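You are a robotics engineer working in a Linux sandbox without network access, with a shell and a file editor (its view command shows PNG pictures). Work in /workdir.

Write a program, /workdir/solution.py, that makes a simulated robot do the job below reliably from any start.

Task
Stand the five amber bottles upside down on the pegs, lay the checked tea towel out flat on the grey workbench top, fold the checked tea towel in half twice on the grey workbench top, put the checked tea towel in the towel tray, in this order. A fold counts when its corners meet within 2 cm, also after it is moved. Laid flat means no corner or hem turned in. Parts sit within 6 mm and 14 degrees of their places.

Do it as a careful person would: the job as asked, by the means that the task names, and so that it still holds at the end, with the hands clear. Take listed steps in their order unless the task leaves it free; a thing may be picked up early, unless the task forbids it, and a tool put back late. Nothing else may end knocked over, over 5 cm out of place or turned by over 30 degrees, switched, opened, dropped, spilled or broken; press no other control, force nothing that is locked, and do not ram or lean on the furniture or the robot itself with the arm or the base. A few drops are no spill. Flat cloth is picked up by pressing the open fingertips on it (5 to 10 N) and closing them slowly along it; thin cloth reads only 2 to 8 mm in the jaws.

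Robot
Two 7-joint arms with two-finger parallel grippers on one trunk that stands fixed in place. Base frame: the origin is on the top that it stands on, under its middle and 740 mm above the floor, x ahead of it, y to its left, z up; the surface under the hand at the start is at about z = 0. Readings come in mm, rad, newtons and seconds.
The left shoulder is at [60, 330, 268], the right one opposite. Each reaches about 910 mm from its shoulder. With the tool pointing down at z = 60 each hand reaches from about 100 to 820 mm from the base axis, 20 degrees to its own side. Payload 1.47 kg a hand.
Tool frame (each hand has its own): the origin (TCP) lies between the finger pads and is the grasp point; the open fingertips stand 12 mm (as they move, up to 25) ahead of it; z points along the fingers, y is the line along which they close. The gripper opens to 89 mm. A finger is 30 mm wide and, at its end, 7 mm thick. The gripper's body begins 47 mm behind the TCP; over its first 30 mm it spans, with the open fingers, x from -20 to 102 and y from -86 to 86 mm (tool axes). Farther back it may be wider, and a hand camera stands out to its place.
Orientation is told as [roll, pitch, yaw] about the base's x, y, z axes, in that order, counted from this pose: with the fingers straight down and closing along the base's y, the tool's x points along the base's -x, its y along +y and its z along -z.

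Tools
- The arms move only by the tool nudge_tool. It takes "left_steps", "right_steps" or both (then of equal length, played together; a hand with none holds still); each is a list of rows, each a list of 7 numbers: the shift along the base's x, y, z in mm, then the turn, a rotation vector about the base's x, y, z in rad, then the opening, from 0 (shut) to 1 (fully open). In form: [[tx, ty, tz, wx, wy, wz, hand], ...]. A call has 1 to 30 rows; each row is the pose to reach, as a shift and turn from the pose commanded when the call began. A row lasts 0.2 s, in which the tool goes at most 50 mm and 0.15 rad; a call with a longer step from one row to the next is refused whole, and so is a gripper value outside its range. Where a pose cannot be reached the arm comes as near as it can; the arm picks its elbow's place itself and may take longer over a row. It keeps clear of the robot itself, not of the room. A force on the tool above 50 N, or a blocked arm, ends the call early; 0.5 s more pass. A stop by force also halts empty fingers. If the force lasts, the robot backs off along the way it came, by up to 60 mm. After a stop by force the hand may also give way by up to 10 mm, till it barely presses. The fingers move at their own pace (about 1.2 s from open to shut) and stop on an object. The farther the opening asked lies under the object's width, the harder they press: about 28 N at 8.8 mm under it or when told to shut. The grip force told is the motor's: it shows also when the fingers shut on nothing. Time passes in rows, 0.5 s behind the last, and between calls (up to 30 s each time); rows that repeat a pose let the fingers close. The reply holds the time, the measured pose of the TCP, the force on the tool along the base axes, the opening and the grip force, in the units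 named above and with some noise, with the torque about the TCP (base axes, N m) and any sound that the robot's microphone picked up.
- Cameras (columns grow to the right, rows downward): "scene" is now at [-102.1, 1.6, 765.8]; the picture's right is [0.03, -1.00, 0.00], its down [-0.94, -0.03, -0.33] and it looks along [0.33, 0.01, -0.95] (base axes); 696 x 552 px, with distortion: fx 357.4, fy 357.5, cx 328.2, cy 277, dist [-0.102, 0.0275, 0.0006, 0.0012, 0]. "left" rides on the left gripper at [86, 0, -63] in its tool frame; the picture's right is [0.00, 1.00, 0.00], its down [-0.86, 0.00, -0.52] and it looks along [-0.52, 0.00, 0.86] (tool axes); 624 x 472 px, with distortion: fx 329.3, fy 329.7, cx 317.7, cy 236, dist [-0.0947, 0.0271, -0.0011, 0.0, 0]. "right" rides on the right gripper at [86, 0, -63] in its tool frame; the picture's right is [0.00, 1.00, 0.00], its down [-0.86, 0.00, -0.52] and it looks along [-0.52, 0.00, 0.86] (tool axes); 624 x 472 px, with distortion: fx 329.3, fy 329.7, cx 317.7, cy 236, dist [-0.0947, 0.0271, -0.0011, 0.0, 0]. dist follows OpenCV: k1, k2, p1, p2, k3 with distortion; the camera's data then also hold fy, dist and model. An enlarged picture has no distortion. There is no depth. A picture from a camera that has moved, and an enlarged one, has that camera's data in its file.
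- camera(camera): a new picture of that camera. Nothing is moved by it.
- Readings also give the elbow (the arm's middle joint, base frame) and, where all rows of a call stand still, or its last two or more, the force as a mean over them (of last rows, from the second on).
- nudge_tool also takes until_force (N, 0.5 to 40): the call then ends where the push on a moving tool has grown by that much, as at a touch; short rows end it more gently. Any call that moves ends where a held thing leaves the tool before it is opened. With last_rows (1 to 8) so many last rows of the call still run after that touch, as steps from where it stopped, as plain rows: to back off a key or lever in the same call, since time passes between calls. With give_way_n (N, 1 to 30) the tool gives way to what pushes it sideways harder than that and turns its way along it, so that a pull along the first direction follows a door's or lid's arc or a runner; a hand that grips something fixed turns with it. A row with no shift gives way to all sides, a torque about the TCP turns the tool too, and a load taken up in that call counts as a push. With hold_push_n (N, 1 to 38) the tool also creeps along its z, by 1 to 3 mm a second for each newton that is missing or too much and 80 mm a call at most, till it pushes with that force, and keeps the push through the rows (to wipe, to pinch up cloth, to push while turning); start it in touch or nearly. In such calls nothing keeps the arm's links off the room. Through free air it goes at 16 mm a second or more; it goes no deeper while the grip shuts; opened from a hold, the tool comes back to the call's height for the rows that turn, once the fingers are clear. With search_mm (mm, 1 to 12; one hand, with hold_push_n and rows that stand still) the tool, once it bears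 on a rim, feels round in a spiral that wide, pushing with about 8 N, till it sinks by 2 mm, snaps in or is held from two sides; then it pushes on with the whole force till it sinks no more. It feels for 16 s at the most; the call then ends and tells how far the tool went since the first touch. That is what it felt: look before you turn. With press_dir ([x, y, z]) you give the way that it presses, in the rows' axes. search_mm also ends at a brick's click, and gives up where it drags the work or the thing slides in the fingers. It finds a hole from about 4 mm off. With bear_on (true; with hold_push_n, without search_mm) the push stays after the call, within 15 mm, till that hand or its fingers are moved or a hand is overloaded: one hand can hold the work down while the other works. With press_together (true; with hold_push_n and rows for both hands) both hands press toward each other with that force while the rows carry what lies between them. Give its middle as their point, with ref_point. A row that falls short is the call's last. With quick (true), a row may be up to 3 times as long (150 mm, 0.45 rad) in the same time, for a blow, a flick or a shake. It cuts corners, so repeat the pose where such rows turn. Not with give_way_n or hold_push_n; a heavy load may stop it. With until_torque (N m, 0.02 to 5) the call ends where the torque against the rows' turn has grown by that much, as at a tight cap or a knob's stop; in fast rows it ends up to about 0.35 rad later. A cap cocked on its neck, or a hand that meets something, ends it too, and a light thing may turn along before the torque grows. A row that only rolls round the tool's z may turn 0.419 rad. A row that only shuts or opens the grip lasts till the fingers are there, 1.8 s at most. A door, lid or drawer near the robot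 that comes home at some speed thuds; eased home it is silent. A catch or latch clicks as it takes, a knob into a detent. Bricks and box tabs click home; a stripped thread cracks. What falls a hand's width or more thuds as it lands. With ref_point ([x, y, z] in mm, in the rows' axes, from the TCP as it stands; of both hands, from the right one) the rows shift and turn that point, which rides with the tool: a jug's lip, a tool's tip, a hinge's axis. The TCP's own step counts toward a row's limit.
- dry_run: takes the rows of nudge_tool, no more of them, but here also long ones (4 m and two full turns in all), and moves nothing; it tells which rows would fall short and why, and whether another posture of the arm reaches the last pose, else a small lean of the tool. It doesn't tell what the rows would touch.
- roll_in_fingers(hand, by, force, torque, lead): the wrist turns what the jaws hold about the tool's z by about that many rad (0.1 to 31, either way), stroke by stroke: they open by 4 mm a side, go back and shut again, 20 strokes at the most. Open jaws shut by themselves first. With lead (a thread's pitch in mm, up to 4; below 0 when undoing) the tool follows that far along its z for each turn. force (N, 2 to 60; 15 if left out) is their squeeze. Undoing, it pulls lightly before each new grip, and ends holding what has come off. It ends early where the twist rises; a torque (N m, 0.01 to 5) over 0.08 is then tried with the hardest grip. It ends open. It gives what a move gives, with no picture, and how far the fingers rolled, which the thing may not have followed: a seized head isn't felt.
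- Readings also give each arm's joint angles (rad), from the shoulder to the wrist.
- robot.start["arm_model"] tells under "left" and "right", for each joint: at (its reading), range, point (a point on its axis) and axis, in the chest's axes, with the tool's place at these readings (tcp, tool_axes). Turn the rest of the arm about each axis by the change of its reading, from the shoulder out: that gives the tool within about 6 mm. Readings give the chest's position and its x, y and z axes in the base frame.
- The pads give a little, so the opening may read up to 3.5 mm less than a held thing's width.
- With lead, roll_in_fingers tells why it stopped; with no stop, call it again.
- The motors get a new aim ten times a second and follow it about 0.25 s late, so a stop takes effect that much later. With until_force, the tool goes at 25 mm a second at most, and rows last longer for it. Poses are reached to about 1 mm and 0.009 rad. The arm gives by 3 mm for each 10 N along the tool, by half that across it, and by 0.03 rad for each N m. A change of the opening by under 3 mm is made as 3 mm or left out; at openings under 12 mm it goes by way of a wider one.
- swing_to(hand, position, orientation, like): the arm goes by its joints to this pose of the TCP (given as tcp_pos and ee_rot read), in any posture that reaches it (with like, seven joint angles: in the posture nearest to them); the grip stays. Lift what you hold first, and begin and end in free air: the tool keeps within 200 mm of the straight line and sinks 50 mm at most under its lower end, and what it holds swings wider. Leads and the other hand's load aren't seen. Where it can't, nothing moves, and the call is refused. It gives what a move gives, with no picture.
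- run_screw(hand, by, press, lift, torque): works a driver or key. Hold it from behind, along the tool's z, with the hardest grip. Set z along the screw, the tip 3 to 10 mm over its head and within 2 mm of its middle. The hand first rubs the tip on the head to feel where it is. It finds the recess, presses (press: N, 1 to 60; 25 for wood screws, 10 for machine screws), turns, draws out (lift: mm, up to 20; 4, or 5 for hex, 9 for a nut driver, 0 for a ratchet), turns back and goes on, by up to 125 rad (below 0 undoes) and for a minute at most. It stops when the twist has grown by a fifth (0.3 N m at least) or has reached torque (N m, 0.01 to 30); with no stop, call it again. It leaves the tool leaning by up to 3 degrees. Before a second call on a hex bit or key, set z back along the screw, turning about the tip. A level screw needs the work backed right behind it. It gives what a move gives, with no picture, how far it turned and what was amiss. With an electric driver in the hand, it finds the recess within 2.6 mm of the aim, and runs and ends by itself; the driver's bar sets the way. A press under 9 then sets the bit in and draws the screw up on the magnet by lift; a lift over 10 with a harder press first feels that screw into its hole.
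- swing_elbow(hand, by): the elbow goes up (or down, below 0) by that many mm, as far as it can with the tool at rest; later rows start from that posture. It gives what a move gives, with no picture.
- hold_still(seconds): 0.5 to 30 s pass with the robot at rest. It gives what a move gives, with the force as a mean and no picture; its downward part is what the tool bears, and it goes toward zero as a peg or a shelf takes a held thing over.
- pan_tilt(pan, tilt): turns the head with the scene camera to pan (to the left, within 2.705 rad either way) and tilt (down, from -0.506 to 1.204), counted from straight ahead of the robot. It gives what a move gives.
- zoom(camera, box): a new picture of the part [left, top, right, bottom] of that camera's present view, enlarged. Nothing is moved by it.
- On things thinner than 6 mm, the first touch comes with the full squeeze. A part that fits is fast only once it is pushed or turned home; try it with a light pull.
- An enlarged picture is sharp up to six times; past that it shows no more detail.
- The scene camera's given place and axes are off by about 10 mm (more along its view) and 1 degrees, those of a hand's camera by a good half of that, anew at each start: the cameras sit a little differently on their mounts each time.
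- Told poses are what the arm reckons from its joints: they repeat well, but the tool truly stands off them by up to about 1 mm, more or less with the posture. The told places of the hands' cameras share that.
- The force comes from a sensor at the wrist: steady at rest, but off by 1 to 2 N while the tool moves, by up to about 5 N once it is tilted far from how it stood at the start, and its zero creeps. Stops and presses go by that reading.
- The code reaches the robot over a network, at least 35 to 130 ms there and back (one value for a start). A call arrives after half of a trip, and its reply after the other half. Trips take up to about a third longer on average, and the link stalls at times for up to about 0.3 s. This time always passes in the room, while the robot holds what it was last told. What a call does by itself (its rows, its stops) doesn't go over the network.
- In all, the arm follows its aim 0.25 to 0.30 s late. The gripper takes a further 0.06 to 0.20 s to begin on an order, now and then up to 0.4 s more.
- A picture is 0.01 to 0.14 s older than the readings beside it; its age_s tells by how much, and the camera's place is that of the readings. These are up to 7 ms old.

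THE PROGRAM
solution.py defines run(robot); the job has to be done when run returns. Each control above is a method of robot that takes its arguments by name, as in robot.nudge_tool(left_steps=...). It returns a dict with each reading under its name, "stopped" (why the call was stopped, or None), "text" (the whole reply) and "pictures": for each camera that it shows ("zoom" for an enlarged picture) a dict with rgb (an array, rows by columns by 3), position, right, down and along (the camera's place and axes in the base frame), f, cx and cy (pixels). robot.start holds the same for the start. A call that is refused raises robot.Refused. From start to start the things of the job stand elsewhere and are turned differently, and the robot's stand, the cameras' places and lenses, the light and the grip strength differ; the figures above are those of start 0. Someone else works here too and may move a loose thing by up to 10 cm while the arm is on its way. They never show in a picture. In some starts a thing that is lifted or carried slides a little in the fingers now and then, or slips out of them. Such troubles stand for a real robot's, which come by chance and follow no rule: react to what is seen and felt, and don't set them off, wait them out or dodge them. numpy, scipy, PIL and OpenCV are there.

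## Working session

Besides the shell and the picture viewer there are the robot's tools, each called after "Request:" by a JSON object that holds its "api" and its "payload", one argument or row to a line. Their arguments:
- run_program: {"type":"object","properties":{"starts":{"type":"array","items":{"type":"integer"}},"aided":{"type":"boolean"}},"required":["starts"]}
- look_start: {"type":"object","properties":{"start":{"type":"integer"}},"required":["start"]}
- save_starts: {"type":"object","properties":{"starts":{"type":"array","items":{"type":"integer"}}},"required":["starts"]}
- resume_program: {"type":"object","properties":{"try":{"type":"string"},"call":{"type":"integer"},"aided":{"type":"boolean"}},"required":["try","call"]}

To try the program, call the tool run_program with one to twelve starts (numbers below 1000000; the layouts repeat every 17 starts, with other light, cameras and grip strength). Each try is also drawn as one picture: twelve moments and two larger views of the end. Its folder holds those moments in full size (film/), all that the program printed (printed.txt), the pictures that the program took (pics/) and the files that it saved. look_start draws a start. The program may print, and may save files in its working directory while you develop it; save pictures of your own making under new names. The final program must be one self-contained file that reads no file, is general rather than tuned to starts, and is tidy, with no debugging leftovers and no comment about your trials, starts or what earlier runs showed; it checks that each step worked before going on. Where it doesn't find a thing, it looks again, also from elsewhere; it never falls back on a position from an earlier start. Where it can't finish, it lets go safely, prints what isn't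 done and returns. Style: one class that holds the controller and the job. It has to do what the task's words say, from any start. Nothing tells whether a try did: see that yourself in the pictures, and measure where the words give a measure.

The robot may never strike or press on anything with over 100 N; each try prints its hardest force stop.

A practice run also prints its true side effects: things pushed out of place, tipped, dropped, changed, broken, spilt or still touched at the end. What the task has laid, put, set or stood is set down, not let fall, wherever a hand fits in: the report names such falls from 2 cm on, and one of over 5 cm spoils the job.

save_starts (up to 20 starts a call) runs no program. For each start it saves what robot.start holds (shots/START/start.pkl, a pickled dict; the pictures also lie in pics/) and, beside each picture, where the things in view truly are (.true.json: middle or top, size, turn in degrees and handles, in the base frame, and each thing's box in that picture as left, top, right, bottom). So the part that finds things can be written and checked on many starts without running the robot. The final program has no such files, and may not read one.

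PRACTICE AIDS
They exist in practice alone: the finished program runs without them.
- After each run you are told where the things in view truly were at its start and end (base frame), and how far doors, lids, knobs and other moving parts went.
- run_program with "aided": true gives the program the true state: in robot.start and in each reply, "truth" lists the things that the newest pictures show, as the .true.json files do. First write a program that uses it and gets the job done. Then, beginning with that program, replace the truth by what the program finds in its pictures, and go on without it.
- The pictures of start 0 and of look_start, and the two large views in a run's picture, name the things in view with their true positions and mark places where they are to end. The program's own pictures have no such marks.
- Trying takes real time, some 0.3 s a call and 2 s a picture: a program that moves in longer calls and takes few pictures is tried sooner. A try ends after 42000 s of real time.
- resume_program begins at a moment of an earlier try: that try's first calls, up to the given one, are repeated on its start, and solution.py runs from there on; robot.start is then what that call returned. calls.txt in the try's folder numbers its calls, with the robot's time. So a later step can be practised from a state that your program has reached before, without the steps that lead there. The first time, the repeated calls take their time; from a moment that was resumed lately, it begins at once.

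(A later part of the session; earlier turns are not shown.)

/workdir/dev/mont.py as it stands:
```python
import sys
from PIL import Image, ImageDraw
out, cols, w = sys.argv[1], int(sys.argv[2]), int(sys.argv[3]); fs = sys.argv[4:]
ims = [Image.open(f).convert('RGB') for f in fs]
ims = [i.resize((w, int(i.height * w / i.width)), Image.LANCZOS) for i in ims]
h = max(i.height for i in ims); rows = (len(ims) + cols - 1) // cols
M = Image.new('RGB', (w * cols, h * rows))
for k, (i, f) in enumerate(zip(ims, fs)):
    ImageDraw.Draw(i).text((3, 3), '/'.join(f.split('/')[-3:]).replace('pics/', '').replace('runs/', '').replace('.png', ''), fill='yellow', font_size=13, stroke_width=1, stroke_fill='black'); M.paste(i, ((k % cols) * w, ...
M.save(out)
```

View /tmp/a.png

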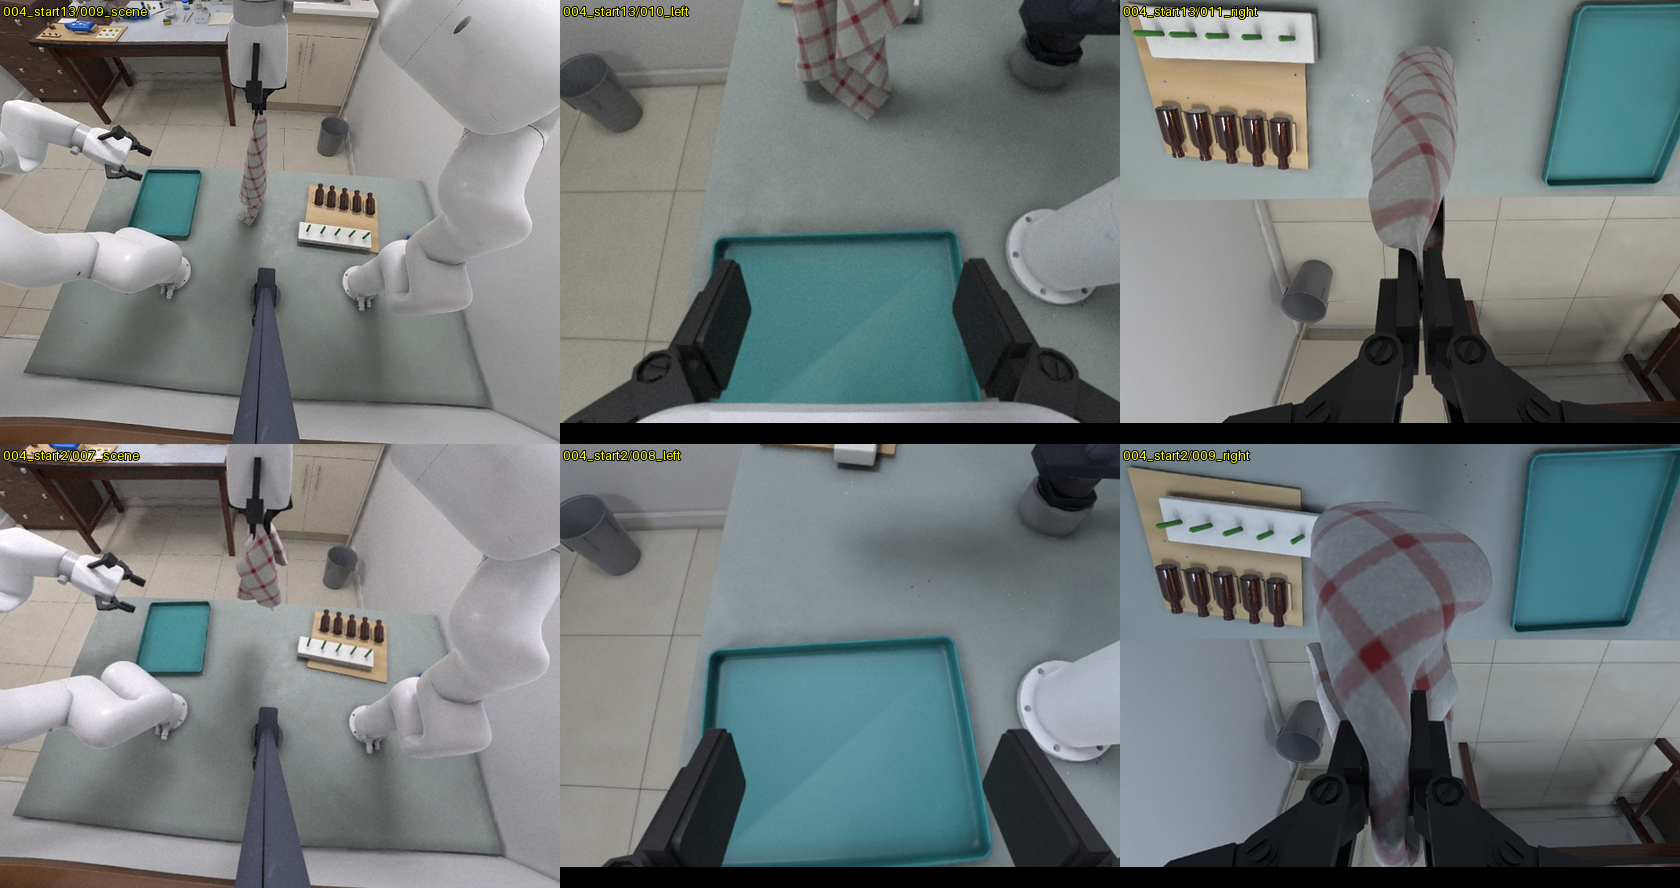

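```bash
cd /workdir && cat > dev/base.py <<'EOF'
import time, pickle
import numpy as np, cv2
from scipy.spatial.transform import Rotation as Rot
DOWN = np.diag([-1.0, 1.0, -1.0])
BASE = {'left': np.array([60., 330.]), 'right': np.array([60., -330.])}
def ori(yaw=0.0, pitch=0.0, roll=0.0):
    return Rot.from_euler('xyz', [roll, pitch, yaw]).as_matrix() @ DOWN
def azim(h, p):
    d = np.asarray(p[:2]) - BASE[h]; return np.arctan2(d[1], d[0])
def split(R):
    """R = tilt * ori(yaw)"""
    z = R[:, 2]; ax = np.cross([0, 0, -1.], z); n = np.linalg.norm(ax)
    tilt = ax / n * np.arctan2(n, -z[2]) if n > 1e-9 else np.zeros(3)
    M = Rot.from_rotvec(-tilt).as_matrix() @ R @ DOWN
    return tilt, np.arctan2(M[1, 0], M[0, 0])
def join(tilt, yaw): return Rot.from_rotvec(tilt).as_matrix() @ ori(yaw)
def lean(yaw, direction, angle):
    """fingers lean so that they point toward `direction` (xy) by angle"""
    d = np.array([direction[0], direction[1], 0.]); d /= np.linalg.norm(d)
    return join(np.cross([0, 0, -1.], d) * angle, yaw)
def lead(w): return np.interp(w, [0, 20, 40, 55, 70, 80, 89], [25, 25.3, 24.5, 22.5, 19.3, 16, 12])
class B:
    def __init__(s, robot):
        s.r = robot; s.last = robot.start; s.n = 0; s.truth = robot.start.get('truth', [])
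        s.g = {h: (lambda w: 0.0 if w < 14 else min(1.0, w / 88.8))(s.last[h + '_gripper_width']) for h in ('left', 'right')}
        s.log = []
    def pose(s, h):
        return np.array(s.last[h + '_tcp_pos'], float), Rot.from_euler('xyz', s.last[h + '_ee_rot']).as_matrix() @ DOWN
    def note(s, rep):
        if 'left_tcp_pos' in rep: s.last = rep
        if rep.get('pictures') and 'truth' in rep: s.truth = rep['truth']
        return rep
    def rows(s, kw={}, **rows):
        t = time.time()
        rep = s.note(s.r.nudge_tool(**{h + '_steps': [[float(v) for v in r] for r in y] for h, y in rows.items()}, **kw))
        for h, y in rows.items(): s.g[h] = y[-1][6]
        s.n += 1
        s.log.append('#%d %d rows t=%.1f real %.0f %s %s' % (s.n, len(y), rep['time'], time.time() - t, (rep['stopped'] or '')[:80], {h[0]: (rep[h + '_tcp_pos'], rep[h + '_ee_rot'], rep[h + '_ft_force'], rep[h + '_gripper_width']) for h in rows}))
        return rep
    def path(s, step=45, turn=0.14, tail=0, kw={}, **ways):
        """ways: hand=[(p,R,g), ...] equal counts"""
        cur = {}; seq = {h: [] for h in ways}
        for h in ways:
            p, R = s.pose(h); t, y = split(R); j7 = s.last[h + '_joint angles'][6]
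            ref = np.pi + (j7 if h == 'left' else -j7 - 0.2)
            rel = ref + (y - azim(h, p) - ref + np.pi) % (2 * np.pi) - np.pi
            cur[h] = (p, t, rel + azim(h, p), s.g[h])
        for k in range(len(next(iter(ways.values())))):
            n = 1; nxt = {}
            for h in ways:
                p, R, g = ways[h][k]; p0, t0, y0, g0 = cur[h]
                p = p0 if p is None else np.array(p, float)
                if R is None: t, y = t0, y0
                else:
                    t, y = split(R); y = (y - azim(h, p)) % (2 * np.pi) + azim(h, p)
                nxt[h] = (p, t, y, g0 if g is None else g)
                n = max(n, int(np.ceil(np.linalg.norm(p - p0) / step)), int(np.ceil(np.hypot(np.linalg.norm(t - t0), y - y0) / turn)))
            for h in ways:
                for i in range(1, n + 1):
                    p, t, y = [a + (b - a) * i / n for a, b in zip(cur[h][:3], nxt[h][:3])]
                    seq[h].append((p, join(t, y), nxt[h][3]))
            cur = nxt
        for h in ways: seq[h] += [seq[h][-1]] * tail
        N = len(seq[h]); org = {h: s.pose(h) for h in ways}
        for k in range(0, N, 30):
            rep = s.rows(kw, **{h: [[*(p - org[h][0]), *Rot.from_matrix(R @ org[h][1].T).as_rotvec(), g] for p, R, g in seq[h][k:k + 30]] for h in ways})
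            if rep['stopped']: break
            org = {h: seq[h][min(k + 29, N - 1)][:2] for h in ways}
        return rep
    def move(s, step=45, turn=0.14, tail=0, kw={}, **goals):
        return s.path(step, turn, tail, kw, **{h: [g] for h, g in goals.items()})
    def cam(s, c):
        s.n += 1; return s.note(s.r.camera(camera=c))['pictures'][c]
    def zoom(s, c, box):
        s.n += 1; return s.note(s.r.zoom(camera=c, box=box))['pictures']['zoom']
    def wait(s, t): s.n += 1; s.note(s.r.hold_still(seconds=t))
    def thing(s, name, key='centre'):
        for t in s.truth:
            if name in t['name'] and key in t: return t
    def corners(s):
        return np.array(s.thing('checked')['own_corners'])
    def say(s, *a):
        t = ' '.join(str(x) for x in a); s.log.append(t); print(t)
    def tw(s, tag=''):
        t = s.thing('checked')
        s.say('#%d t=%.0f' % (s.n, s.last['time']), tag, None if t is None else (np.array(t['own_corners']).astype(int).tolist(), t.get('lies_open'), t.get('top_z'), {k: v for k, v in t.items() if k not in ('own_corners', 'lies_open', 'top_z', 'corners', 'name', 'centre', 'box')} or ''), 'w', s.last['left_gripper_width'], s.last['right_gripper_width'])
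    def pinch(s, f=7, n=4, **hands):
        """hands: h=(xy, yaw, w)"""
        s.path(tail=1, **{h: [([*xy, 110], ori(yaw), w / 88.8), ([*xy, lead(w) + 8], None, None)] for h, (xy, yaw, w) in hands.items()})
        s.rows(kw=dict(hold_push_n=f), **{h: [[0, 0, 0, 0, 0, 0, w / 88.8]] * 4 + [[0, 0, 0, 0, 0, 0, w / 88.8 * (1 - (i + 1) / n)] for i in range(n)] for h, (xy, yaw, w) in hands.items()})
    def shot(s, tag='', wide=False):
        if wide: s.cam('scene')
        else:
            c = s.r.start['pictures']['scene']; uv = []
            for p in ([40, -130, 0], [40, 330, 0], [560, -130, 0], [560, 330, 0]):
                d = np.array(p) - c['position']; uv.append([c['cx'] + c['f'] * d @ c['right'] / (d @ c['along']), c['cy'] + c['f'] * d @ c['down'] / (d @ c['along'])])
            uv = np.array(uv); s.zoom('scene', [int(v) for v in (*uv.min(0), *uv.max(0))])
        s.tw(tag)
    def start_no(s):
        racks = [(277,-320),(242,-357),(308,-229),(264,-240),(242,-185),(228,-278),(248,-208),(299,-253),(240,-384),(281,-339),(226,-207),(240,-349),(369,-359),(227,-244),(292,-387),(237,-182),(256,-252)]
        return int(np.argmin(np.linalg.norm(np.array(racks) - s.thing('rack')['centre'][:2], axis=1)))
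def run(robot):
    b = B(robot)
    try: job(b)
    finally: open('log.txt', 'w').write('\n'.join(b.log) + '\n')
EOF
cat > dev/e4.py <<'EOF'
def job(b):
    k = b.start_no(); c = b.corners()
    n = {13: 4, 9: 2, 5: 6, 3: 4}[k]
    b.pinch(n=n, right=([296, -5], -0.47, 70), left=(c[2][:2] + [28, -8], 1.3 if k != 3 else 0.2, 60))
    b.tw('pinched')
    b.path(left=[([250, 200, 150], None, 0), ([330, 320, 330], None, 0)], right=[([296, -5, 150], None, 0), ([330, -90, 330], None, 0)], step=35, tail=3)
    b.shot('diag', True)
    b.path(left=[([250, 330, 270], None, 0), ([420, 330, 120], None, 0)], right=[([250, -80, 270], None, 0), ([420, -80, 120], None, 0)], step=30)
    b.shot('laid')
    b.rows(left=[[0, 0, 0, 0, 0, 0, 0.7]])
    b.move(left=([330, 300, 250], ori(1.57), None))
    b.shot('released')
EOF
cat dev/base.py dev/e4.py > solution.py
```

```text
(no output)
```

Request:
{"api": "run_program", "payload": {
  "starts": [13,9,5,3],
  "aided": true
}}

```text
start 13: the program ran to its end; ended at 20 s after 9 calls; force stops 0; side effects: tea towel is still touched; picture: runs/005_start13/film.png
truly, at the start (base frame, mm): draining rack middle [227.0, -244.0, 52.0], turned -95.0 degrees; amber bottle middle [378.0, -404.0, 27.0], turned 82.0 degrees; amber bottle middle [386.0, -350.0, 27.0], turned 82.0 degrees; amber bottle middle [393.0, -298.0, 27.0], turned 82.0 degrees; amber bottle middle [401.0, -247.0, 27.0], turned 82.0 degrees; amber bottle middle [407.0, -198.0, 27.0], turned 82.0 degrees; checked tea towel middle [261.0, 110.0, 19.0], its own corners [[270.0, -32.0, 1.0], [325.0, 89.0, 2.0], [210.0, 199.0, 1.0], [190.0, 66.0, 1.0]], 27% lying open; grey workbench top top [123.0, 28.0, 0.0], turned 90.0 degrees; towel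 tray top [345.0, 426.0, 4.0], turned 91.0 degrees; rinsing board middle [320.0, -289.0, 8.0], turned 82.0 degrees; towel tray middle [345.0, 426.0, 13.0], turned 91.0 degrees
truly, at the end (base frame, mm): draining rack middle [227.0, -244.0, 52.0], turned -95.0 degrees; amber bottle middle [378.0, -404.0, 27.0], turned 82.0 degrees; amber bottle middle [386.0, -350.0, 27.0], turned 82.0 degrees; amber bottle middle [393.0, -298.0, 27.0], turned 82.0 degrees; amber bottle middle [401.0, -247.0, 27.0], turned 82.0 degrees; amber bottle middle [407.0, -198.0, 27.0], turned 82.0 degrees; checked tea towel middle [261.0, -60.0, 62.0], its own corners [[266.0, -78.0, 272.0], [289.0, -17.0, 1.0], [345.0, 128.0, 1.0], [197.0, -175.0, 40.0]], 24% lying open; grey workbench top top [123.0, 28.0, 0.0], turned 90.0 degrees; towel tray top [345.0, 426.0, 4.0], turned 91.0 degrees; towel tray middle [345.0, 426.0, 13.0], turned 91.0 degrees; rinsing board middle [320.0, -289.0, 8.0], turned 82.0 degrees
#2 t=12 pinched ([[270, -32, 1], [325, 89, 2], [210, 199, 1], [190, 66, 1]], 0.27, 79.0, '') w 4.0 2.5
#4 t=16 diag ([[324, -85, 316], [335, 231, 61], [307, 369, 269], [307, 168, 245]], 0.19, 329.0, '') w 4.0 5.5
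#6 t=17 laid ([[265, -73, 276], [282, 242, 15], [246, 379, 222], [240, 177, 191]], 0.19, 288.0, '') w 4.0 4.0
#9 t=20 released ([[266, -78, 272], [289, -17, 1], [345, 128, 1], [197, -175, 40]], 0.24, 285.0, '') w 62.3 2.5

start 9: the program ran to its end; ended at 19 s after 9 calls; force stops 0; side effects: tea towel is still touched; picture: runs/005_start9/film.png
truly, at the start (base frame, mm): draining rack middle [281.0, -339.0, 52.0], turned 104.0 degrees; amber bottle middle [456.0, -404.0, 27.0], turned 94.0 degrees; amber bottle middle [452.0, -349.0, 27.0], turned 94.0 degrees; amber bottle middle [448.0, -297.0, 27.0], turned 94.0 degrees; amber bottle middle [444.0, -245.0, 27.0], turned 94.0 degrees; amber bottle middle [441.0, -196.0, 27.0], turned 94.0 degrees; checked tea towel middle [261.0, 110.0, 19.0], its own corners [[270.0, -32.0, 1.0], [325.0, 89.0, 2.0], [210.0, 199.0, 1.0], [190.0, 66.0, 1.0]], 27% lying open; grey workbench top top [123.0, 28.0, 0.0], turned 90.0 degrees; towel tray top [347.0, 418.0, 4.0], turned 92.0 degrees; rinsing board middle [374.0, -304.0, 8.0], turned 94.0 degrees
truly, at the end (base frame, mm): draining rack middle [281.0, -339.0, 52.0], turned 104.0 degrees; amber bottle middle [456.0, -404.0, 27.0], turned 94.0 degrees; amber bottle middle [452.0, -349.0, 27.0], turned 94.0 degrees; amber bottle middle [448.0, -297.0, 27.0], turned 94.0 degrees; amber bottle middle [444.0, -245.0, 27.0], turned 94.0 degrees; amber bottle middle [441.0, -196.0, 27.0], turned 94.0 degrees; checked tea towel middle [251.0, 29.0, 60.0], its own corners [[266.0, -80.0, 269.0], [319.0, 53.0, 3.0], [272.0, 284.0, 1.0], [204.0, -129.0, 1.0]], 34% lying open; grey workbench top top [123.0, 28.0, 0.0], turned 90.0 degrees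; towel tray top [347.0, 418.0, 4.0], turned 92.0 degrees; towel tray middle [347.0, 418.0, 13.0], turned 92.0 degrees; rinsing board middle [374.0, -304.0, 8.0], turned 94.0 degrees
#2 t=11 pinched ([[270, -32, 1], [325, 89, 2], [210, 199, 1], [190, 66, 1]], 0.27, 79.0, '') w 6.6 2.8
#4 t=14 diag ([[324, -87, 315], [359, 241, 66], [318, 325, 289], [314, 166, 239]], 0.19, 329.0, '') w 6.3 6.3
#6 t=16 laid ([[265, -77, 272], [314, 250, 22], [257, 332, 243], [249, 173, 193]], 0.2, 286.0, '') w 5.9 5.6
#9 t=19 released ([[266, -80, 269], [319, 53, 3], [272, 284, 1], [204, -129, 1]], 0.34, 282.0, '') w 61.9 2.4

start 5: the program ran to its end; ended at 21 s after 9 calls; force stops 0; side effects: tea towel is still touched; picture: runs/005_start5/film.png
truly, at the start (base frame, mm): draining rack middle [228.0, -278.0, 52.0], turned 76.0 degrees; amber bottle middle [409.0, -381.0, 27.0], turned 88.0 degrees; amber bottle middle [411.0, -326.0, 27.0], turned 88.0 degrees; amber bottle middle [413.0, -274.0, 27.0], turned 88.0 degrees; amber bottle middle [414.0, -222.0, 27.0], turned 88.0 degrees; amber bottle middle [416.0, -173.0, 27.0], turned 88.0 degrees; checked tea towel middle [261.0, 110.0, 19.0], its own corners [[270.0, -32.0, 1.0], [325.0, 89.0, 2.0], [210.0, 199.0, 1.0], [190.0, 66.0, 1.0]], 27% lying open; grey workbench top top [123.0, 28.0, 0.0], turned 90.0 degrees; towel tray top [348.0, 367.0, 4.0], turned 87.0 degrees; rinsing board middle [339.0, -273.0, 8.0], turned 88.0 degrees; towel tray middle [348.0, 367.0, 13.0], turned 87.0 degrees
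truly, at the end (base frame, mm): draining rack middle [228.0, -278.0, 52.0], turned 76.0 degrees; amber bottle middle [409.0, -381.0, 27.0], turned 88.0 degrees; amber bottle middle [411.0, -326.0, 27.0], turned 88.0 degrees; amber bottle middle [413.0, -274.0, 27.0], turned 88.0 degrees; amber bottle middle [414.0, -222.0, 27.0], turned 88.0 degrees; amber bottle middle [416.0, -173.0, 27.0], turned 88.0 degrees; checked tea towel middle [257.0, 7.0, 53.0], its own corners [[264.0, -79.0, 260.0], [279.0, 78.0, 1.0], [314.0, 237.0, 2.0], [191.0, -138.0, 1.0]], 24% lying open; grey workbench top top [123.0, 28.0, 0.0], turned 90.0 degrees; towel tray top [348.0, 367.0, 4.0], turned 87.0 degrees; towel tray middle [348.0, 367.0, 13.0], turned 87.0 degrees; rinsing board middle [339.0, -273.0, 8.0], turned 88.0 degrees
#2 t=13 pinched ([[270, -32, 1], [325, 89, 2], [210, 199, 1], [190, 66, 1]], 0.27, 79.0, '') w 4.5 2.8
#4 t=16 diag ([[324, -87, 307], [328, 248, 57], [308, 373, 264], [298, 181, 231]], 0.18, 325.0, '') w 4.5 3.5
#6 t=18 laid ([[264, -77, 262], [290, 257, 24], [248, 387, 218], [236, 189, 180]], 0.17, 278.0, '') w 4.5 3.2
#9 t=21 released ([[264, -79, 260], [279, 78, 1], [314, 237, 2], [191, -138, 1]], 0.24, 273.0, '') w 62.0 2.8

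start 3: the program ran to its end; ended at 23 s after 9 calls; force stops 0; side effects: tea towel is still touched; picture: runs/005_start3/film.png
truly, at the start (base frame, mm): draining rack middle [264.0, -240.0, 52.0], turned 164.0 degrees; amber bottle middle [453.0, -377.0, 27.0], turned 87.0 degrees; amber bottle middle [456.0, -322.0, 27.0], turned 87.0 degrees; amber bottle middle [459.0, -270.0, 27.0], turned 87.0 degrees; amber bottle middle [462.0, -218.0, 27.0], turned 87.0 degrees; amber bottle middle [465.0, -169.0, 27.0], turned 87.0 degrees; checked tea towel middle [261.0, 110.0, 19.0], its own corners [[270.0, -32.0, 1.0], [325.0, 89.0, 2.0], [210.0, 199.0, 1.0], [190.0, 66.0, 1.0]], 27% lying open; grey workbench top top [123.0, 28.0, 0.0], turned 90.0 degrees; towel tray top [324.0, 399.0, 4.0], turned 91.0 degrees; rinsing board middle [385.0, -267.0, 8.0], turned 87.0 degrees; towel tray middle [324.0, 399.0, 13.0], turned 91.0 degrees
truly, at the end (base frame, mm): draining rack middle [264.0, -240.0, 52.0], turned 164.0 degrees; amber bottle middle [453.0, -377.0, 27.0], turned 87.0 degrees; amber bottle middle [456.0, -322.0, 27.0], turned 87.0 degrees; amber bottle middle [459.0, -270.0, 27.0], turned 87.0 degrees; amber bottle middle [462.0, -218.0, 27.0], turned 87.0 degrees; amber bottle middle [465.0, -169.0, 27.0], turned 87.0 degrees; checked tea towel middle [370.0, 31.0, 17.0], its own corners [[421.0, -87.0, 90.0], [338.0, 133.0, 1.0], [416.0, 91.0, 22.0], [348.0, 23.0, 26.0]], 32% lying open; grey workbench top top [123.0, 28.0, 0.0], turned 90.0 degrees; towel tray top [324.0, 399.0, 4.0], turned 91.0 degrees; rinsing board middle [385.0, -267.0, 8.0], turned 87.0 degrees; towel tray middle [324.0, 399.0, 13.0],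 turned 91.0 degrees
#2 t=11 pinched ([[270, -32, 1], [325, 89, 2], [210, 199, 1], [190, 66, 1]], 0.27, 79.0, '') w 2.4 3.3
#4 t=14 diag ([[326, -83, 302], [325, 176, 5], [270, 405, 188], [317, 180, 230]], 0.15, 333.0, '') w 2.9 4.8
#6 t=18 laid ([[421, -72, 96], [318, 180, 1], [342, 387, 5], [375, 195, 23]], 0.37, 125.0, '') w 2.9 3.5
#9 t=22 released ([[421, -87, 90], [338, 133, 1], [416, 91, 22], [348, 23, 26]], 0.32, 105.0, '') w 61.6 2.4
```

```bash
cd /workdir; cut -c1-250 runs/005_start13/log.txt; python3 dev/mont.py /tmp/a.png 6 330 $(for d in $(ls -d runs/005*); do ls $d/pics/*.png | grep -v 000_; done)
```

```text
#1 13 rows t=3.4 real 24  {'r': ([296.0, -5.5, 27.6], [-0.001, -0.002, -0.469], [0.0, 0.1, 0.1], 69.9), 'l': ([238.3, 191.0, 29.2], [0.002, 0.0, 1.297], [0.2, 0.3, 0.0], 60.0)}
#2 8 rows t=12.3 real 186  {'r': ([297.0, -3.0, 27.0], [0.005, 0.005, -0.464], [-0.5, 0.0, 8.1], 2.5), 'l': ([238.4, 190.0, 28.5], [-0.002, 0.004, 1.3], [-0.4, 0.2, 6.7], 4.0)}
#2 t=12 pinched ([[270, -32, 1], [325, 89, 2], [210, 199, 1], [190, 66, 1]], 0.27, 79.0, '') w 4.0 2.5
#3 14 rows t=15.7 real 63  {'l': ([329.5, 314.3, 327.9], [-0.002, 0.016, 1.299], [-0.5, -23.2, -1.0], 4.0), 'r': ([327.5, -84.6, 330.5], [0.035, 0.009, -0.471], [0.2, 22.7, 0.1], 5.5)}
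#4 t=16 diag ([[324, -85, 316], [335, 231, 61], [307, 369, 269], [307, 168, 245]], 0.19, 329.0, '') w 4.0 5.5
#5 12 rows t=17.2 real 21 stopped in row 5 (left hand): the arm was blocked (upper arm on something outsid {'l': ([268.0, 321.6, 281.5], [0.001, 0.038, 1.304], [-0.3, -18.0, -0.4], 4.0), 'r': ([268.4, -74.1, 289.4], [0.071, 0.017, -0.476], [0.4, 17.8
#6 t=17 laid ([[265, -73, 276], [282, 242, 15], [246, 379, 222], [240, 177, 191]], 0.19, 288.0, '') w 4.0 4.0
#7 1 rows t=19.2 real 23  {'l': ([267.9, 322.0, 281.7], [0.004, 0.042, 1.307], [0.0, -0.5, -0.1], 62.3)}
#8 2 rows t=20.2 real 11  {'l': ([329.7, 299.5, 249.5], [0.0, -0.004, 1.569], [-0.1, -0.3, -0.4], 62.3)}
#9 t=20 released ([[266, -78, 272], [289, -17, 1], [345, 128, 1], [197, -175, 40]], 0.24, 285.0, '') w 62.3 2.5
```

View /tmp/a.png

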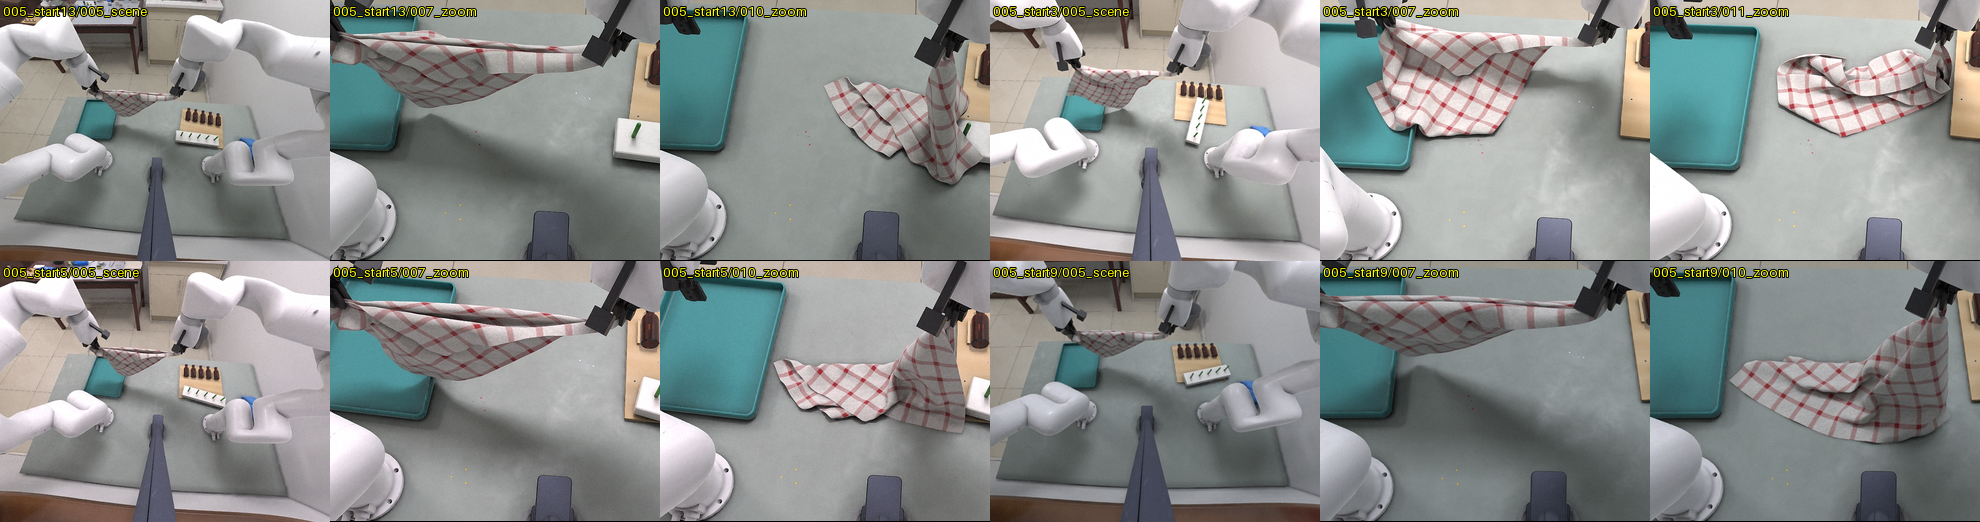

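```bash
cd /workdir; cat runs/005_start13/calls.txt; grep -h "stopped" runs/005*/log.txt | cut -c1-200; python3 dev/mont.py /tmp/a.png 3 600 runs/005_start13/film/{05,08,11}*.png; ls runs/005_start13/film
```

```text
1 3.4 s nudge_tool
2 12.3 s nudge_tool
3 15.7 s nudge_tool
4 15.7 s camera
5 17.2 s nudge_tool
6 17.2 s zoom
7 19.2 s nudge_tool
8 20.2 s nudge_tool
9 20.3 s zoom
#5 12 rows t=17.2 real 21 stopped in row 5 (left hand): the arm was blocked (upper arm on something outsid {'l': ([268.0, 321.6, 281.5], [0.001, 0.038, 1.304], [-0.3, -18.0, -0.4], 4.0), 'r': ([268.4,
#5 12 rows t=17.8 real 19 stopped in row 5 (left hand): the arm was blocked (upper arm on something outsid {'l': ([267.3, 325.4, 281.7], [0.001, 0.021, 1.304], [-0.4, -9.2, -0.2], 4.5), 'r': ([267.5, 
#5 12 rows t=16.1 real 28 stopped in row 5 (left hand): the arm was blocked (upper arm on something outsid {'l': ([267.9, 324.1, 282.0], [-0.002, 0.033, 1.302], [-0.2, -13.9, -0.7], 5.9), 'r': ([268.4
00_0s.png
01_0s.png
02_12s.png
03_12s.png
04_12s.png
05_12s.png
06_16s.png
07_16s.png
08_16s.png
09_16s.png
10_20s.png
11_20s.png
```

View /tmp/a.png

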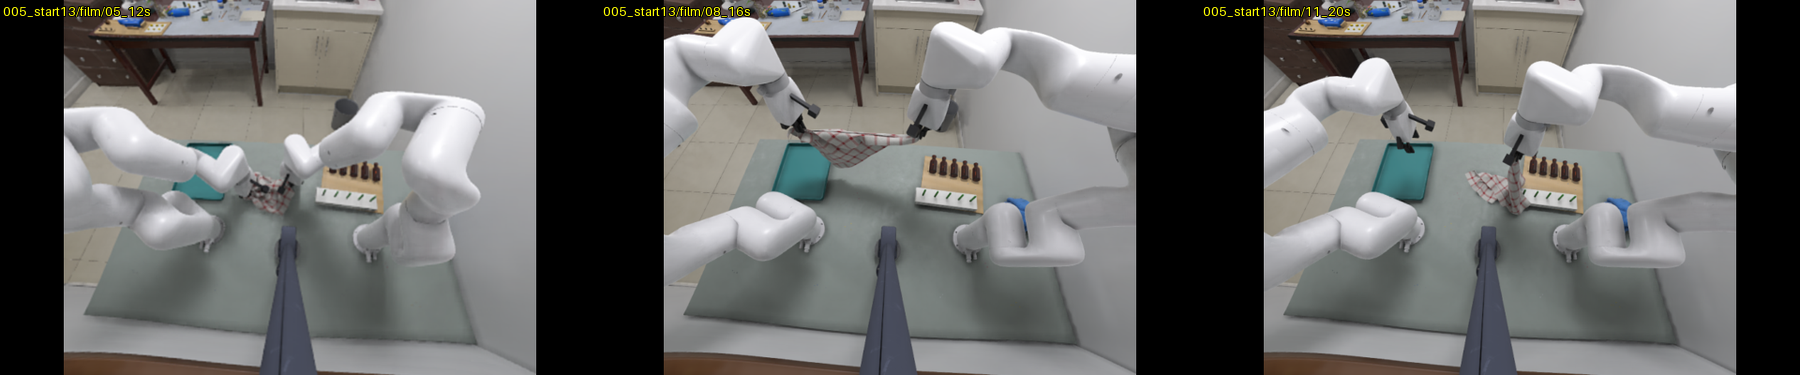

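```bash
cd /workdir && python3 - <<'EOF'
s=open('dev/base.py').read()
s=s.replace("rep[h + '_gripper_width']) for h in rows}))","rep[h + '_gripper_width'], rep[h + '_elbow'], rep[h + '_joint angles']) for h in rows}))").replace("[:80]","[:160]")
open('dev/base.py','w').write(s)
EOF
cat > dev/e5.py <<'EOF'
def job(b):
    r = b.r
    b.move(left=([450, 200, 200], ori(0.6), 1), right=([450, -200, 200], ori(-0.6), 1))
    for pan, tilt in ((1.6, 0.6), (2.6, 0.5), (-2.6, 0.5), (-1.6, 0.6)):
        b.note(r.pan_tilt(pan=pan, tilt=tilt)); b.cam('scene')
    b.note(r.pan_tilt(pan=0, tilt=1.2))
    b.move(left=([380, 100, 400], ori(3.14, -0.9), 1))
    b.cam('left')
    b.move(left=([380, 300, 400], ori(3.14, -0.9), 1))
    b.cam('left')
    for p in ([330, 320, 330], [300, 200, 450], [200, 200, 420], [200, 200, 200], [150, 180, 120], [500, 200, 120]):
        b.move(left=(p, ori(1.57), 1), right=([p[0], p[1] - 250, p[2]], ori(-1.57), 1))
EOF
cat dev/base.py dev/e5.py > solution.py
```

```text
(no output)
```

Request:
{"api": "run_program", "payload": {
  "starts": [13]
}}

```text
start 13: the program ran to its end; ended at 35 s after 20 calls; force stops 0; side effects: none; picture: runs/006_start13/film.png
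truly, at the start (base frame, mm): draining rack middle [227.0, -244.0, 52.0], turned -95.0 degrees; amber bottle middle [378.0, -404.0, 27.0], turned 82.0 degrees; amber bottle middle [386.0, -350.0, 27.0], turned 82.0 degrees; amber bottle middle [393.0, -298.0, 27.0], turned 82.0 degrees; amber bottle middle [401.0, -247.0, 27.0], turned 82.0 degrees; amber bottle middle [407.0, -198.0, 27.0], turned 82.0 degrees; checked tea towel middle [261.0, 110.0, 19.0], its own corners [[270.0, -32.0, 1.0], [325.0, 89.0, 2.0], [210.0, 199.0, 1.0], [190.0, 66.0, 1.0]], 27% lying open; grey workbench top top [123.0, 28.0, 0.0], turned 90.0 degrees; towel tray top [345.0, 426.0, 4.0], turned 91.0 degrees; rinsing board middle [320.0, -289.0, 8.0], turned 82.0 degrees; towel tray middle [345.0, 426.0, 13.0], turned 91.0 degrees
truly, at the end (base frame, mm): draining rack middle [227.0, -244.0, 52.0], turned -95.0 degrees; amber bottle middle [378.0, -404.0, 27.0], turned 82.0 degrees; amber bottle middle [386.0, -350.0, 27.0], turned 82.0 degrees; amber bottle middle [393.0, -298.0, 27.0], turned 82.0 degrees; amber bottle middle [401.0, -247.0, 27.0], turned 82.0 degrees; amber bottle middle [407.0, -198.0, 27.0], turned 82.0 degrees; checked tea towel middle [261.0, 110.0, 19.0], its own corners [[270.0, -32.0, 1.0], [325.0, 89.0, 2.0], [210.0, 199.0, 1.0], [190.0, 66.0, 1.0]], 27% lying open; grey workbench top top [123.0, 28.0, 0.0], turned 90.0 degrees; towel tray top [345.0, 426.0, 4.0], turned 91.0 degrees; towel tray middle [345.0, 426.0, 13.0], turned 91.0 degrees; rinsing board middle [320.0, -289.0, 8.0], turned 82.0 degrees
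```

```bash
cd /workdir; cut -c1-500 runs/006_start13/log.txt; python3 dev/mont.py /tmp/a.png 3 560 $(for d in $(ls -d runs/006*); do ls $d/pics/*.png | grep -v 000_; done)
```

```text
#1 5 rows t=1.7 real 8  {'l': ([450.5, 200.5, 199.9], [-0.001, 0.0, 0.6], [-0.5, 0.2, 0.2], 88.7, [68.0, 340.9, 565.1], [0.597, -0.169, -0.267, 2.302, -0.051, 1.002, -2.18]), 'r': ([450.4, -199.9, 199.6], [-0.003, 0.005, -0.6], [0.0, 0.1, 0.1], 88.7, [92.0, -395.1, 556.9], [1.375, -0.295, -0.993, 2.286, -0.284, 1.044, -1.991])}
#6 20 rows t=18.7 real 17  {'l': ([380.3, 100.2, 400.1], [-0.007, -0.895, -3.142], [-1.6, 0.1, -0.1], 88.7, [214.1, 248.8, 509.9], [0.569, 0.45, -0.288, 1.079, 0.51, 2.464, 0.506])}
#8 5 rows t=21.1 real 6  {'l': ([379.8, 299.0, 399.3], [0.002, -0.902, 3.14], [-1.7, 0.4, 0.1], 88.7, [183.1, 302.0, 536.8], [0.396, 0.271, -0.422, 1.33, 0.094, 2.466, -0.021])}
#10 13 rows t=25.1 real 11  {'l': ([329.8, 320.7, 330.5], [0.005, 0.002, 1.572], [0.0, -0.4, -0.4], 88.7, [-74.1, 435.0, 511.9], [0.564, -0.773, -0.344, 2.344, -0.236, 1.548, -1.25]), 'r': ([330.5, 68.7, 330.1], [0.003, -0.004, -1.567], [0.0, 0.1, -0.2], 88.7, [90.1, -282.9, 561.0], [1.473, 0.01, -0.499, 1.737, 0.0, 1.396, -0.6])}
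#11 4 rows t=27.2 real 10  {'l': ([300.1, 200.9, 449.8], [-0.002, -0.005, 1.567], [-0.2, -0.3, -0.3], 88.7, [-33.0, 405.0, 541.2], [0.642, -0.588, -0.082, 1.918, -0.052, 1.81, -1.014]), 'r': ([299.1, -48.3, 449.8], [-0.002, 0.004, -1.576], [0.0, 0.0, -0.2], 88.7, [81.0, -384.1, 559.9], [1.506, -0.335, -0.48, 1.689, -0.152, 1.747, -0.543])}
#12 3 rows t=29.1 real 8  {'l': ([200.6, 199.0, 420.8], [-0.004, 0.002, 1.566], [0.0, -0.1, -0.4], 88.7, [-93.0, 444.9, 495.9], [0.656, -0.878, 0.04, 2.159, 0.031, 1.855, -0.883]), 'r': ([199.9, -50.9, 420.8], [0.0, -0.005, -1.571], [0.0, 0.1, 0.1], 88.7, [72.0, -434.1, 547.0], [1.543, -0.527, -0.284, 1.946, -0.145, 1.709, -0.295])}
#13 5 rows t=30.6 real 7  {'l': ([200.2, 199.5, 199.9], [0.002, -0.002, 1.573], [0.1, 0.0, 0.0], 88.7, [-126.9, 474.1, 450.1], [0.672, -1.089, 0.065, 2.892, 0.058, 1.342, -0.881]), 'r': ([199.2, -50.1, 199.3], [-0.002, -0.005, -1.562], [0.4, -0.3, 0.1], 88.7, [69.0, -441.1, 543.8], [1.492, -0.546, -0.351, 2.597, -0.204, 1.077, -0.291])}
#14 3 rows t=31.8 real 6  {'l': ([149.5, 180.7, 120.3], [-0.002, -0.004, 1.573], [-0.1, 0.3, -0.3], 88.7, [-113.0, 510.2, 430.1], [0.853, -1.168, 0.239, 3.135, 0.234, 1.176, -0.712]), 'r': ([151.0, -69.4, 120.3], [0.0, 0.005, -1.571], [0.1, 0.2, 0.0], 88.7, [69.9, -441.1, 544.1], [1.517, -0.55, -0.311, 2.859, -0.218, 0.817, -0.171])}
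#15 8 rows t=34.7 real 11  {'l': ([499.3, 199.1, 120.0], [0.0, 0.0, 1.57], [0.1, 0.0, -0.3], 88.7, [140.0, 302.1, 553.1], [0.412, 0.113, -0.124, 2.241, 0.019, 0.789, -1.295]), 'r': ([500.1, -50.2, 119.9], [-0.002, 0.005, -1.571], [0.0, 0.2, -0.1], 88.7, [141.0, -203.1, 525.1], [1.237, 0.387, -0.73, 1.981, 0.337, 0.892, -1.241])}
```

View /tmp/a.png

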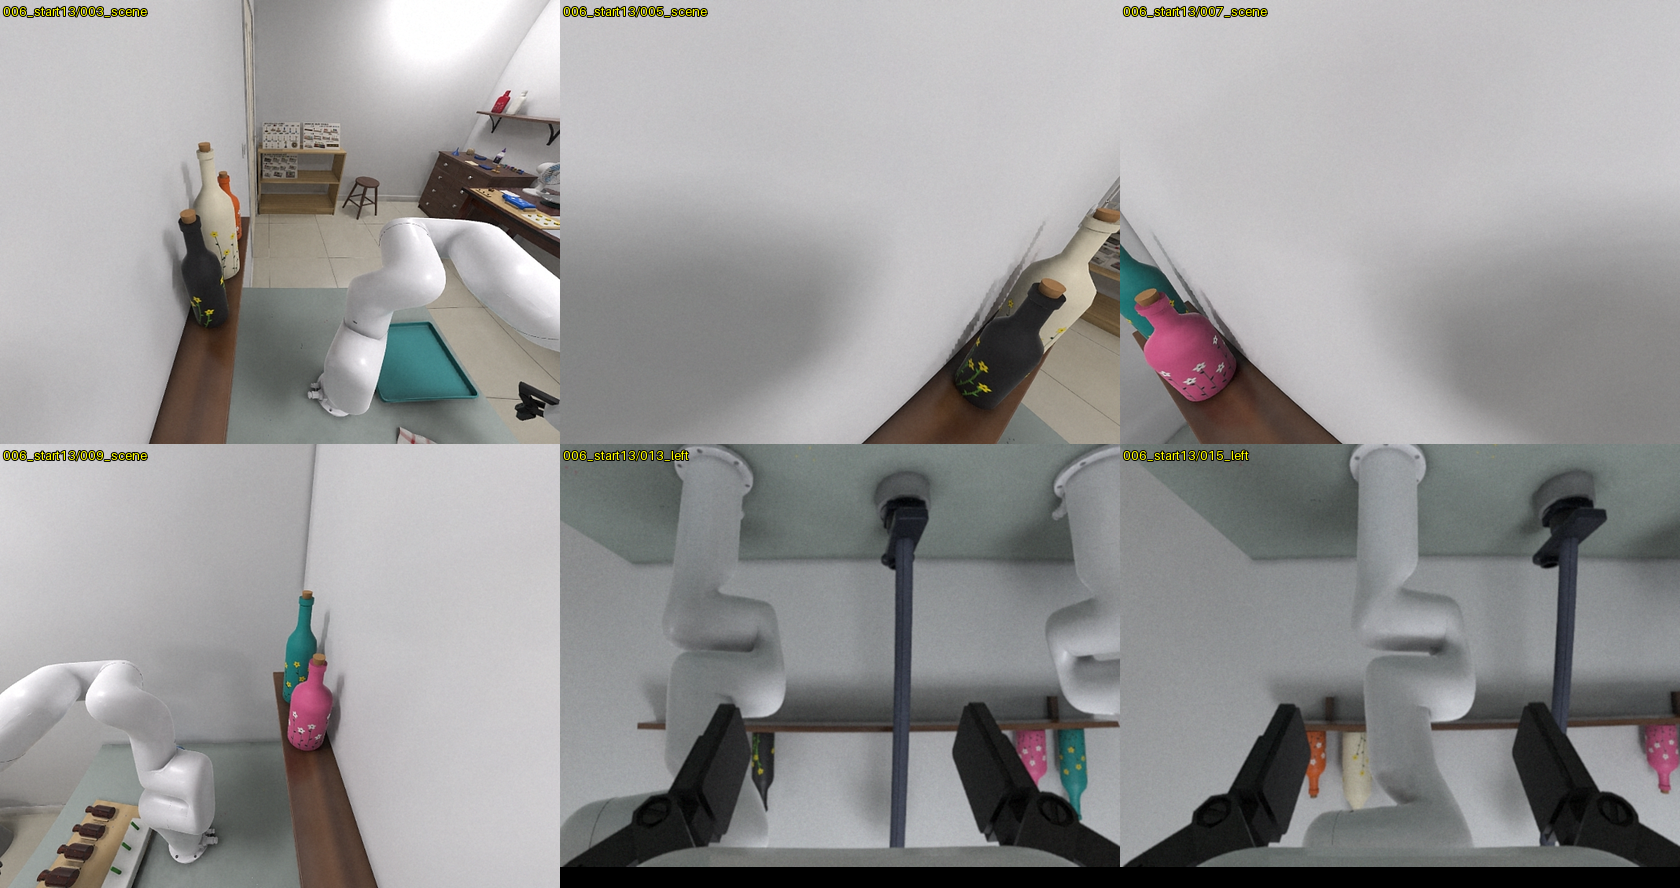

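```bash
cd /workdir
cat >> dev/base.py <<'EOF'
def unit(v): v = np.array(v, float); return v / np.linalg.norm(v)
def ang(v): return np.arctan2(v[1], v[0])
def vec(a): return np.array([np.cos(a), np.sin(a)])
def pick_yaw(h, p, closing, prefer=np.pi):
    """yaw with closing axis along `closing`, nearest to relative yaw `prefer`"""
    c = [ang(closing) + k * np.pi / 2 for k in (1, -1)]
    return min(c, key=lambda y: abs((y - azim(h, p)) % (2 * np.pi) - prefer))
def stretch(b, most, relax=5):
    d = unit(b.pose('left')[0] - b.pose('right')[0]); s0 = np.linalg.norm(b.pose('left')[0] - b.pose('right')[0])
    n = int(np.ceil((most - s0) / 2 / 6))
    b.rows(kw=dict(until_force=3), left=[[*(d * 6 * (i + 1)), 0, 0, 0, 0] for i in range(n)], right=[[*(-d * 6 * (i + 1)), 0, 0, 0, 0] for i in range(n)])
    s = np.linalg.norm(b.pose('left')[0] - b.pose('right')[0]); b.say('span', round(s), b.last['left_ft_force'], b.last['right_ft_force'])
    return s - relax
def yaw_of(b, h): return split(b.pose(h)[1])[1]
EOF
cat > dev/e6.py <<'EOF'
def job(b):
    k = b.start_no(); c = b.corners()
    i = [13, 9, 5, 3, 2, 7, 12, 15].index(k)
    option = 1 + i % 2; w = (60, 80)[i // 2 % 2]; yc = 90 if k != 15 else 120
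    b.say('option', option, 'w', w)
    bis = {'right': unit([0.45, 0.89]), 'left': unit([0.8, -0.6])}
    P = {'right': c[0][:2] + bis['right'] * 30, 'left': c[2][:2] + bis['left'] * 28}
    Y = {h: pick_yaw(h, P[h], bis[h], 1.8 if h == 'left' else 4.5) for h in P}
    off = {h: Y[h] - ang(bis[h]) for h in P}
    b.pinch(n=3, **{h: (P[h], Y[h], 64) for h in P})
    Rl, Rr = ori(-np.pi / 2 + off['left']), ori(np.pi / 2 + off['right'])
    b.path(left=[([270, 190, 150], None, 0), ([400, 250, 400], Rl, 0)], right=[([296, -5, 150], None, 0), ([400, -60, 400], Rr, 0)], step=40)
    s = stretch(b, 500, 15)
    b.shot('diag', True); c = b.corners()
    j = 1 if c[1][2] < c[3][2] else 3
    mid = (b.pose('left')[0][1] + b.pose('right')[0][1]) / 2; m = yc - (c[j][1] - mid)
    drop = 400 - c[j][2]
    b.path(left=[([370, m + s / 2, drop + 10], None, 0), ([520, m + s / 2, 110], None, 0)], right=[([370, m - s / 2, drop + 10], None, 0), ([520, m - s / 2, 110], None, 0)], step=30)
    b.shot('laid'); c = b.corners()
    free, hold = ('right', 'left') if j == 1 else ('left', 'right')
    b.move(**{free: (b.pose(free)[0] + [0, 40 if free == 'right' else -40, -40], None, 0)})
    b.rows(**{free: [[0, 0, 0, 0, 0, 0, 0.7]]})
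    b.move(**{free: (b.pose(free)[0] + [0, 0, 150], None, None)})
    b.shot('released'); c = b.corners()
    e1 = unit(c[2 if j == 1 else 0][:2] - c[j][:2]); e2 = unit(c[0 if j == 1 else 2][:2] - c[j][:2]); bs = unit(e1 + e2)
    p = c[j][:2] + bs * (w / 2 - 2); y = pick_yaw(free, p, bs); off[free] = y - ang(bs)
    b.move(**{free: ([*p, 220], ori(y), w / 88.8)})
    b.pinch(n=3, **{free: (p, y, w)})
    b.shot('pinched')
    sx = 1 if option == 1 else -1
    R = {'left': ori(ang([sx * .3, -1]) + off['left']), 'right': ori(ang([sx * .3, 1]) + off['right'])}
    b.path(**{free: [([*p, 150], None, 0), ([430, yc + (80 if free == 'left' else -80), 480], R[free], 0)], hold: [(b.pose(hold)[0] + [0, 0, 40], None, 0), ([430, yc + (80 if hold == 'left' else -80), 480], R[hold], 0)]}, step=40)
    s = stretch(b, 330, 6)
    b.shot('short', True)
    if option == 1: way = [(540, 460, 0), (500, 250, 0), (330, 90, 0), (135, 45, 0.45), (125, 26, 0.45)]
    else: way = [(130, 470, 0), (130, 420, 0), (230, 300, 0), (450, 80, 0.3), (495, 26, 0.3)]
    T = lambda a: Rot.from_rotvec([0, a, 0]).as_matrix()
    b.path(step=30, **{h: [([x, yc + sg * s / 2, z], T(a) @ R[h], 0) for x, z, a in way] for h, sg in (('left', 1), ('right', -1))})
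    b.shot('down')
    b.rows(**{h: [[0, 0, 0, 0, 0, 0, 0.5]] for h in R})
    b.path(**{h: [(b.pose(h)[0] + [20, 0, 80], None, None), ([420, sg * 300 + 50, 300], ori(sg * 1.57), None)] for h, sg in (('left', 1), ('right', -1))})
    b.shot('flat')
EOF
cat dev/base.py dev/e6.py > solution.py
```

```text
(no output)
```

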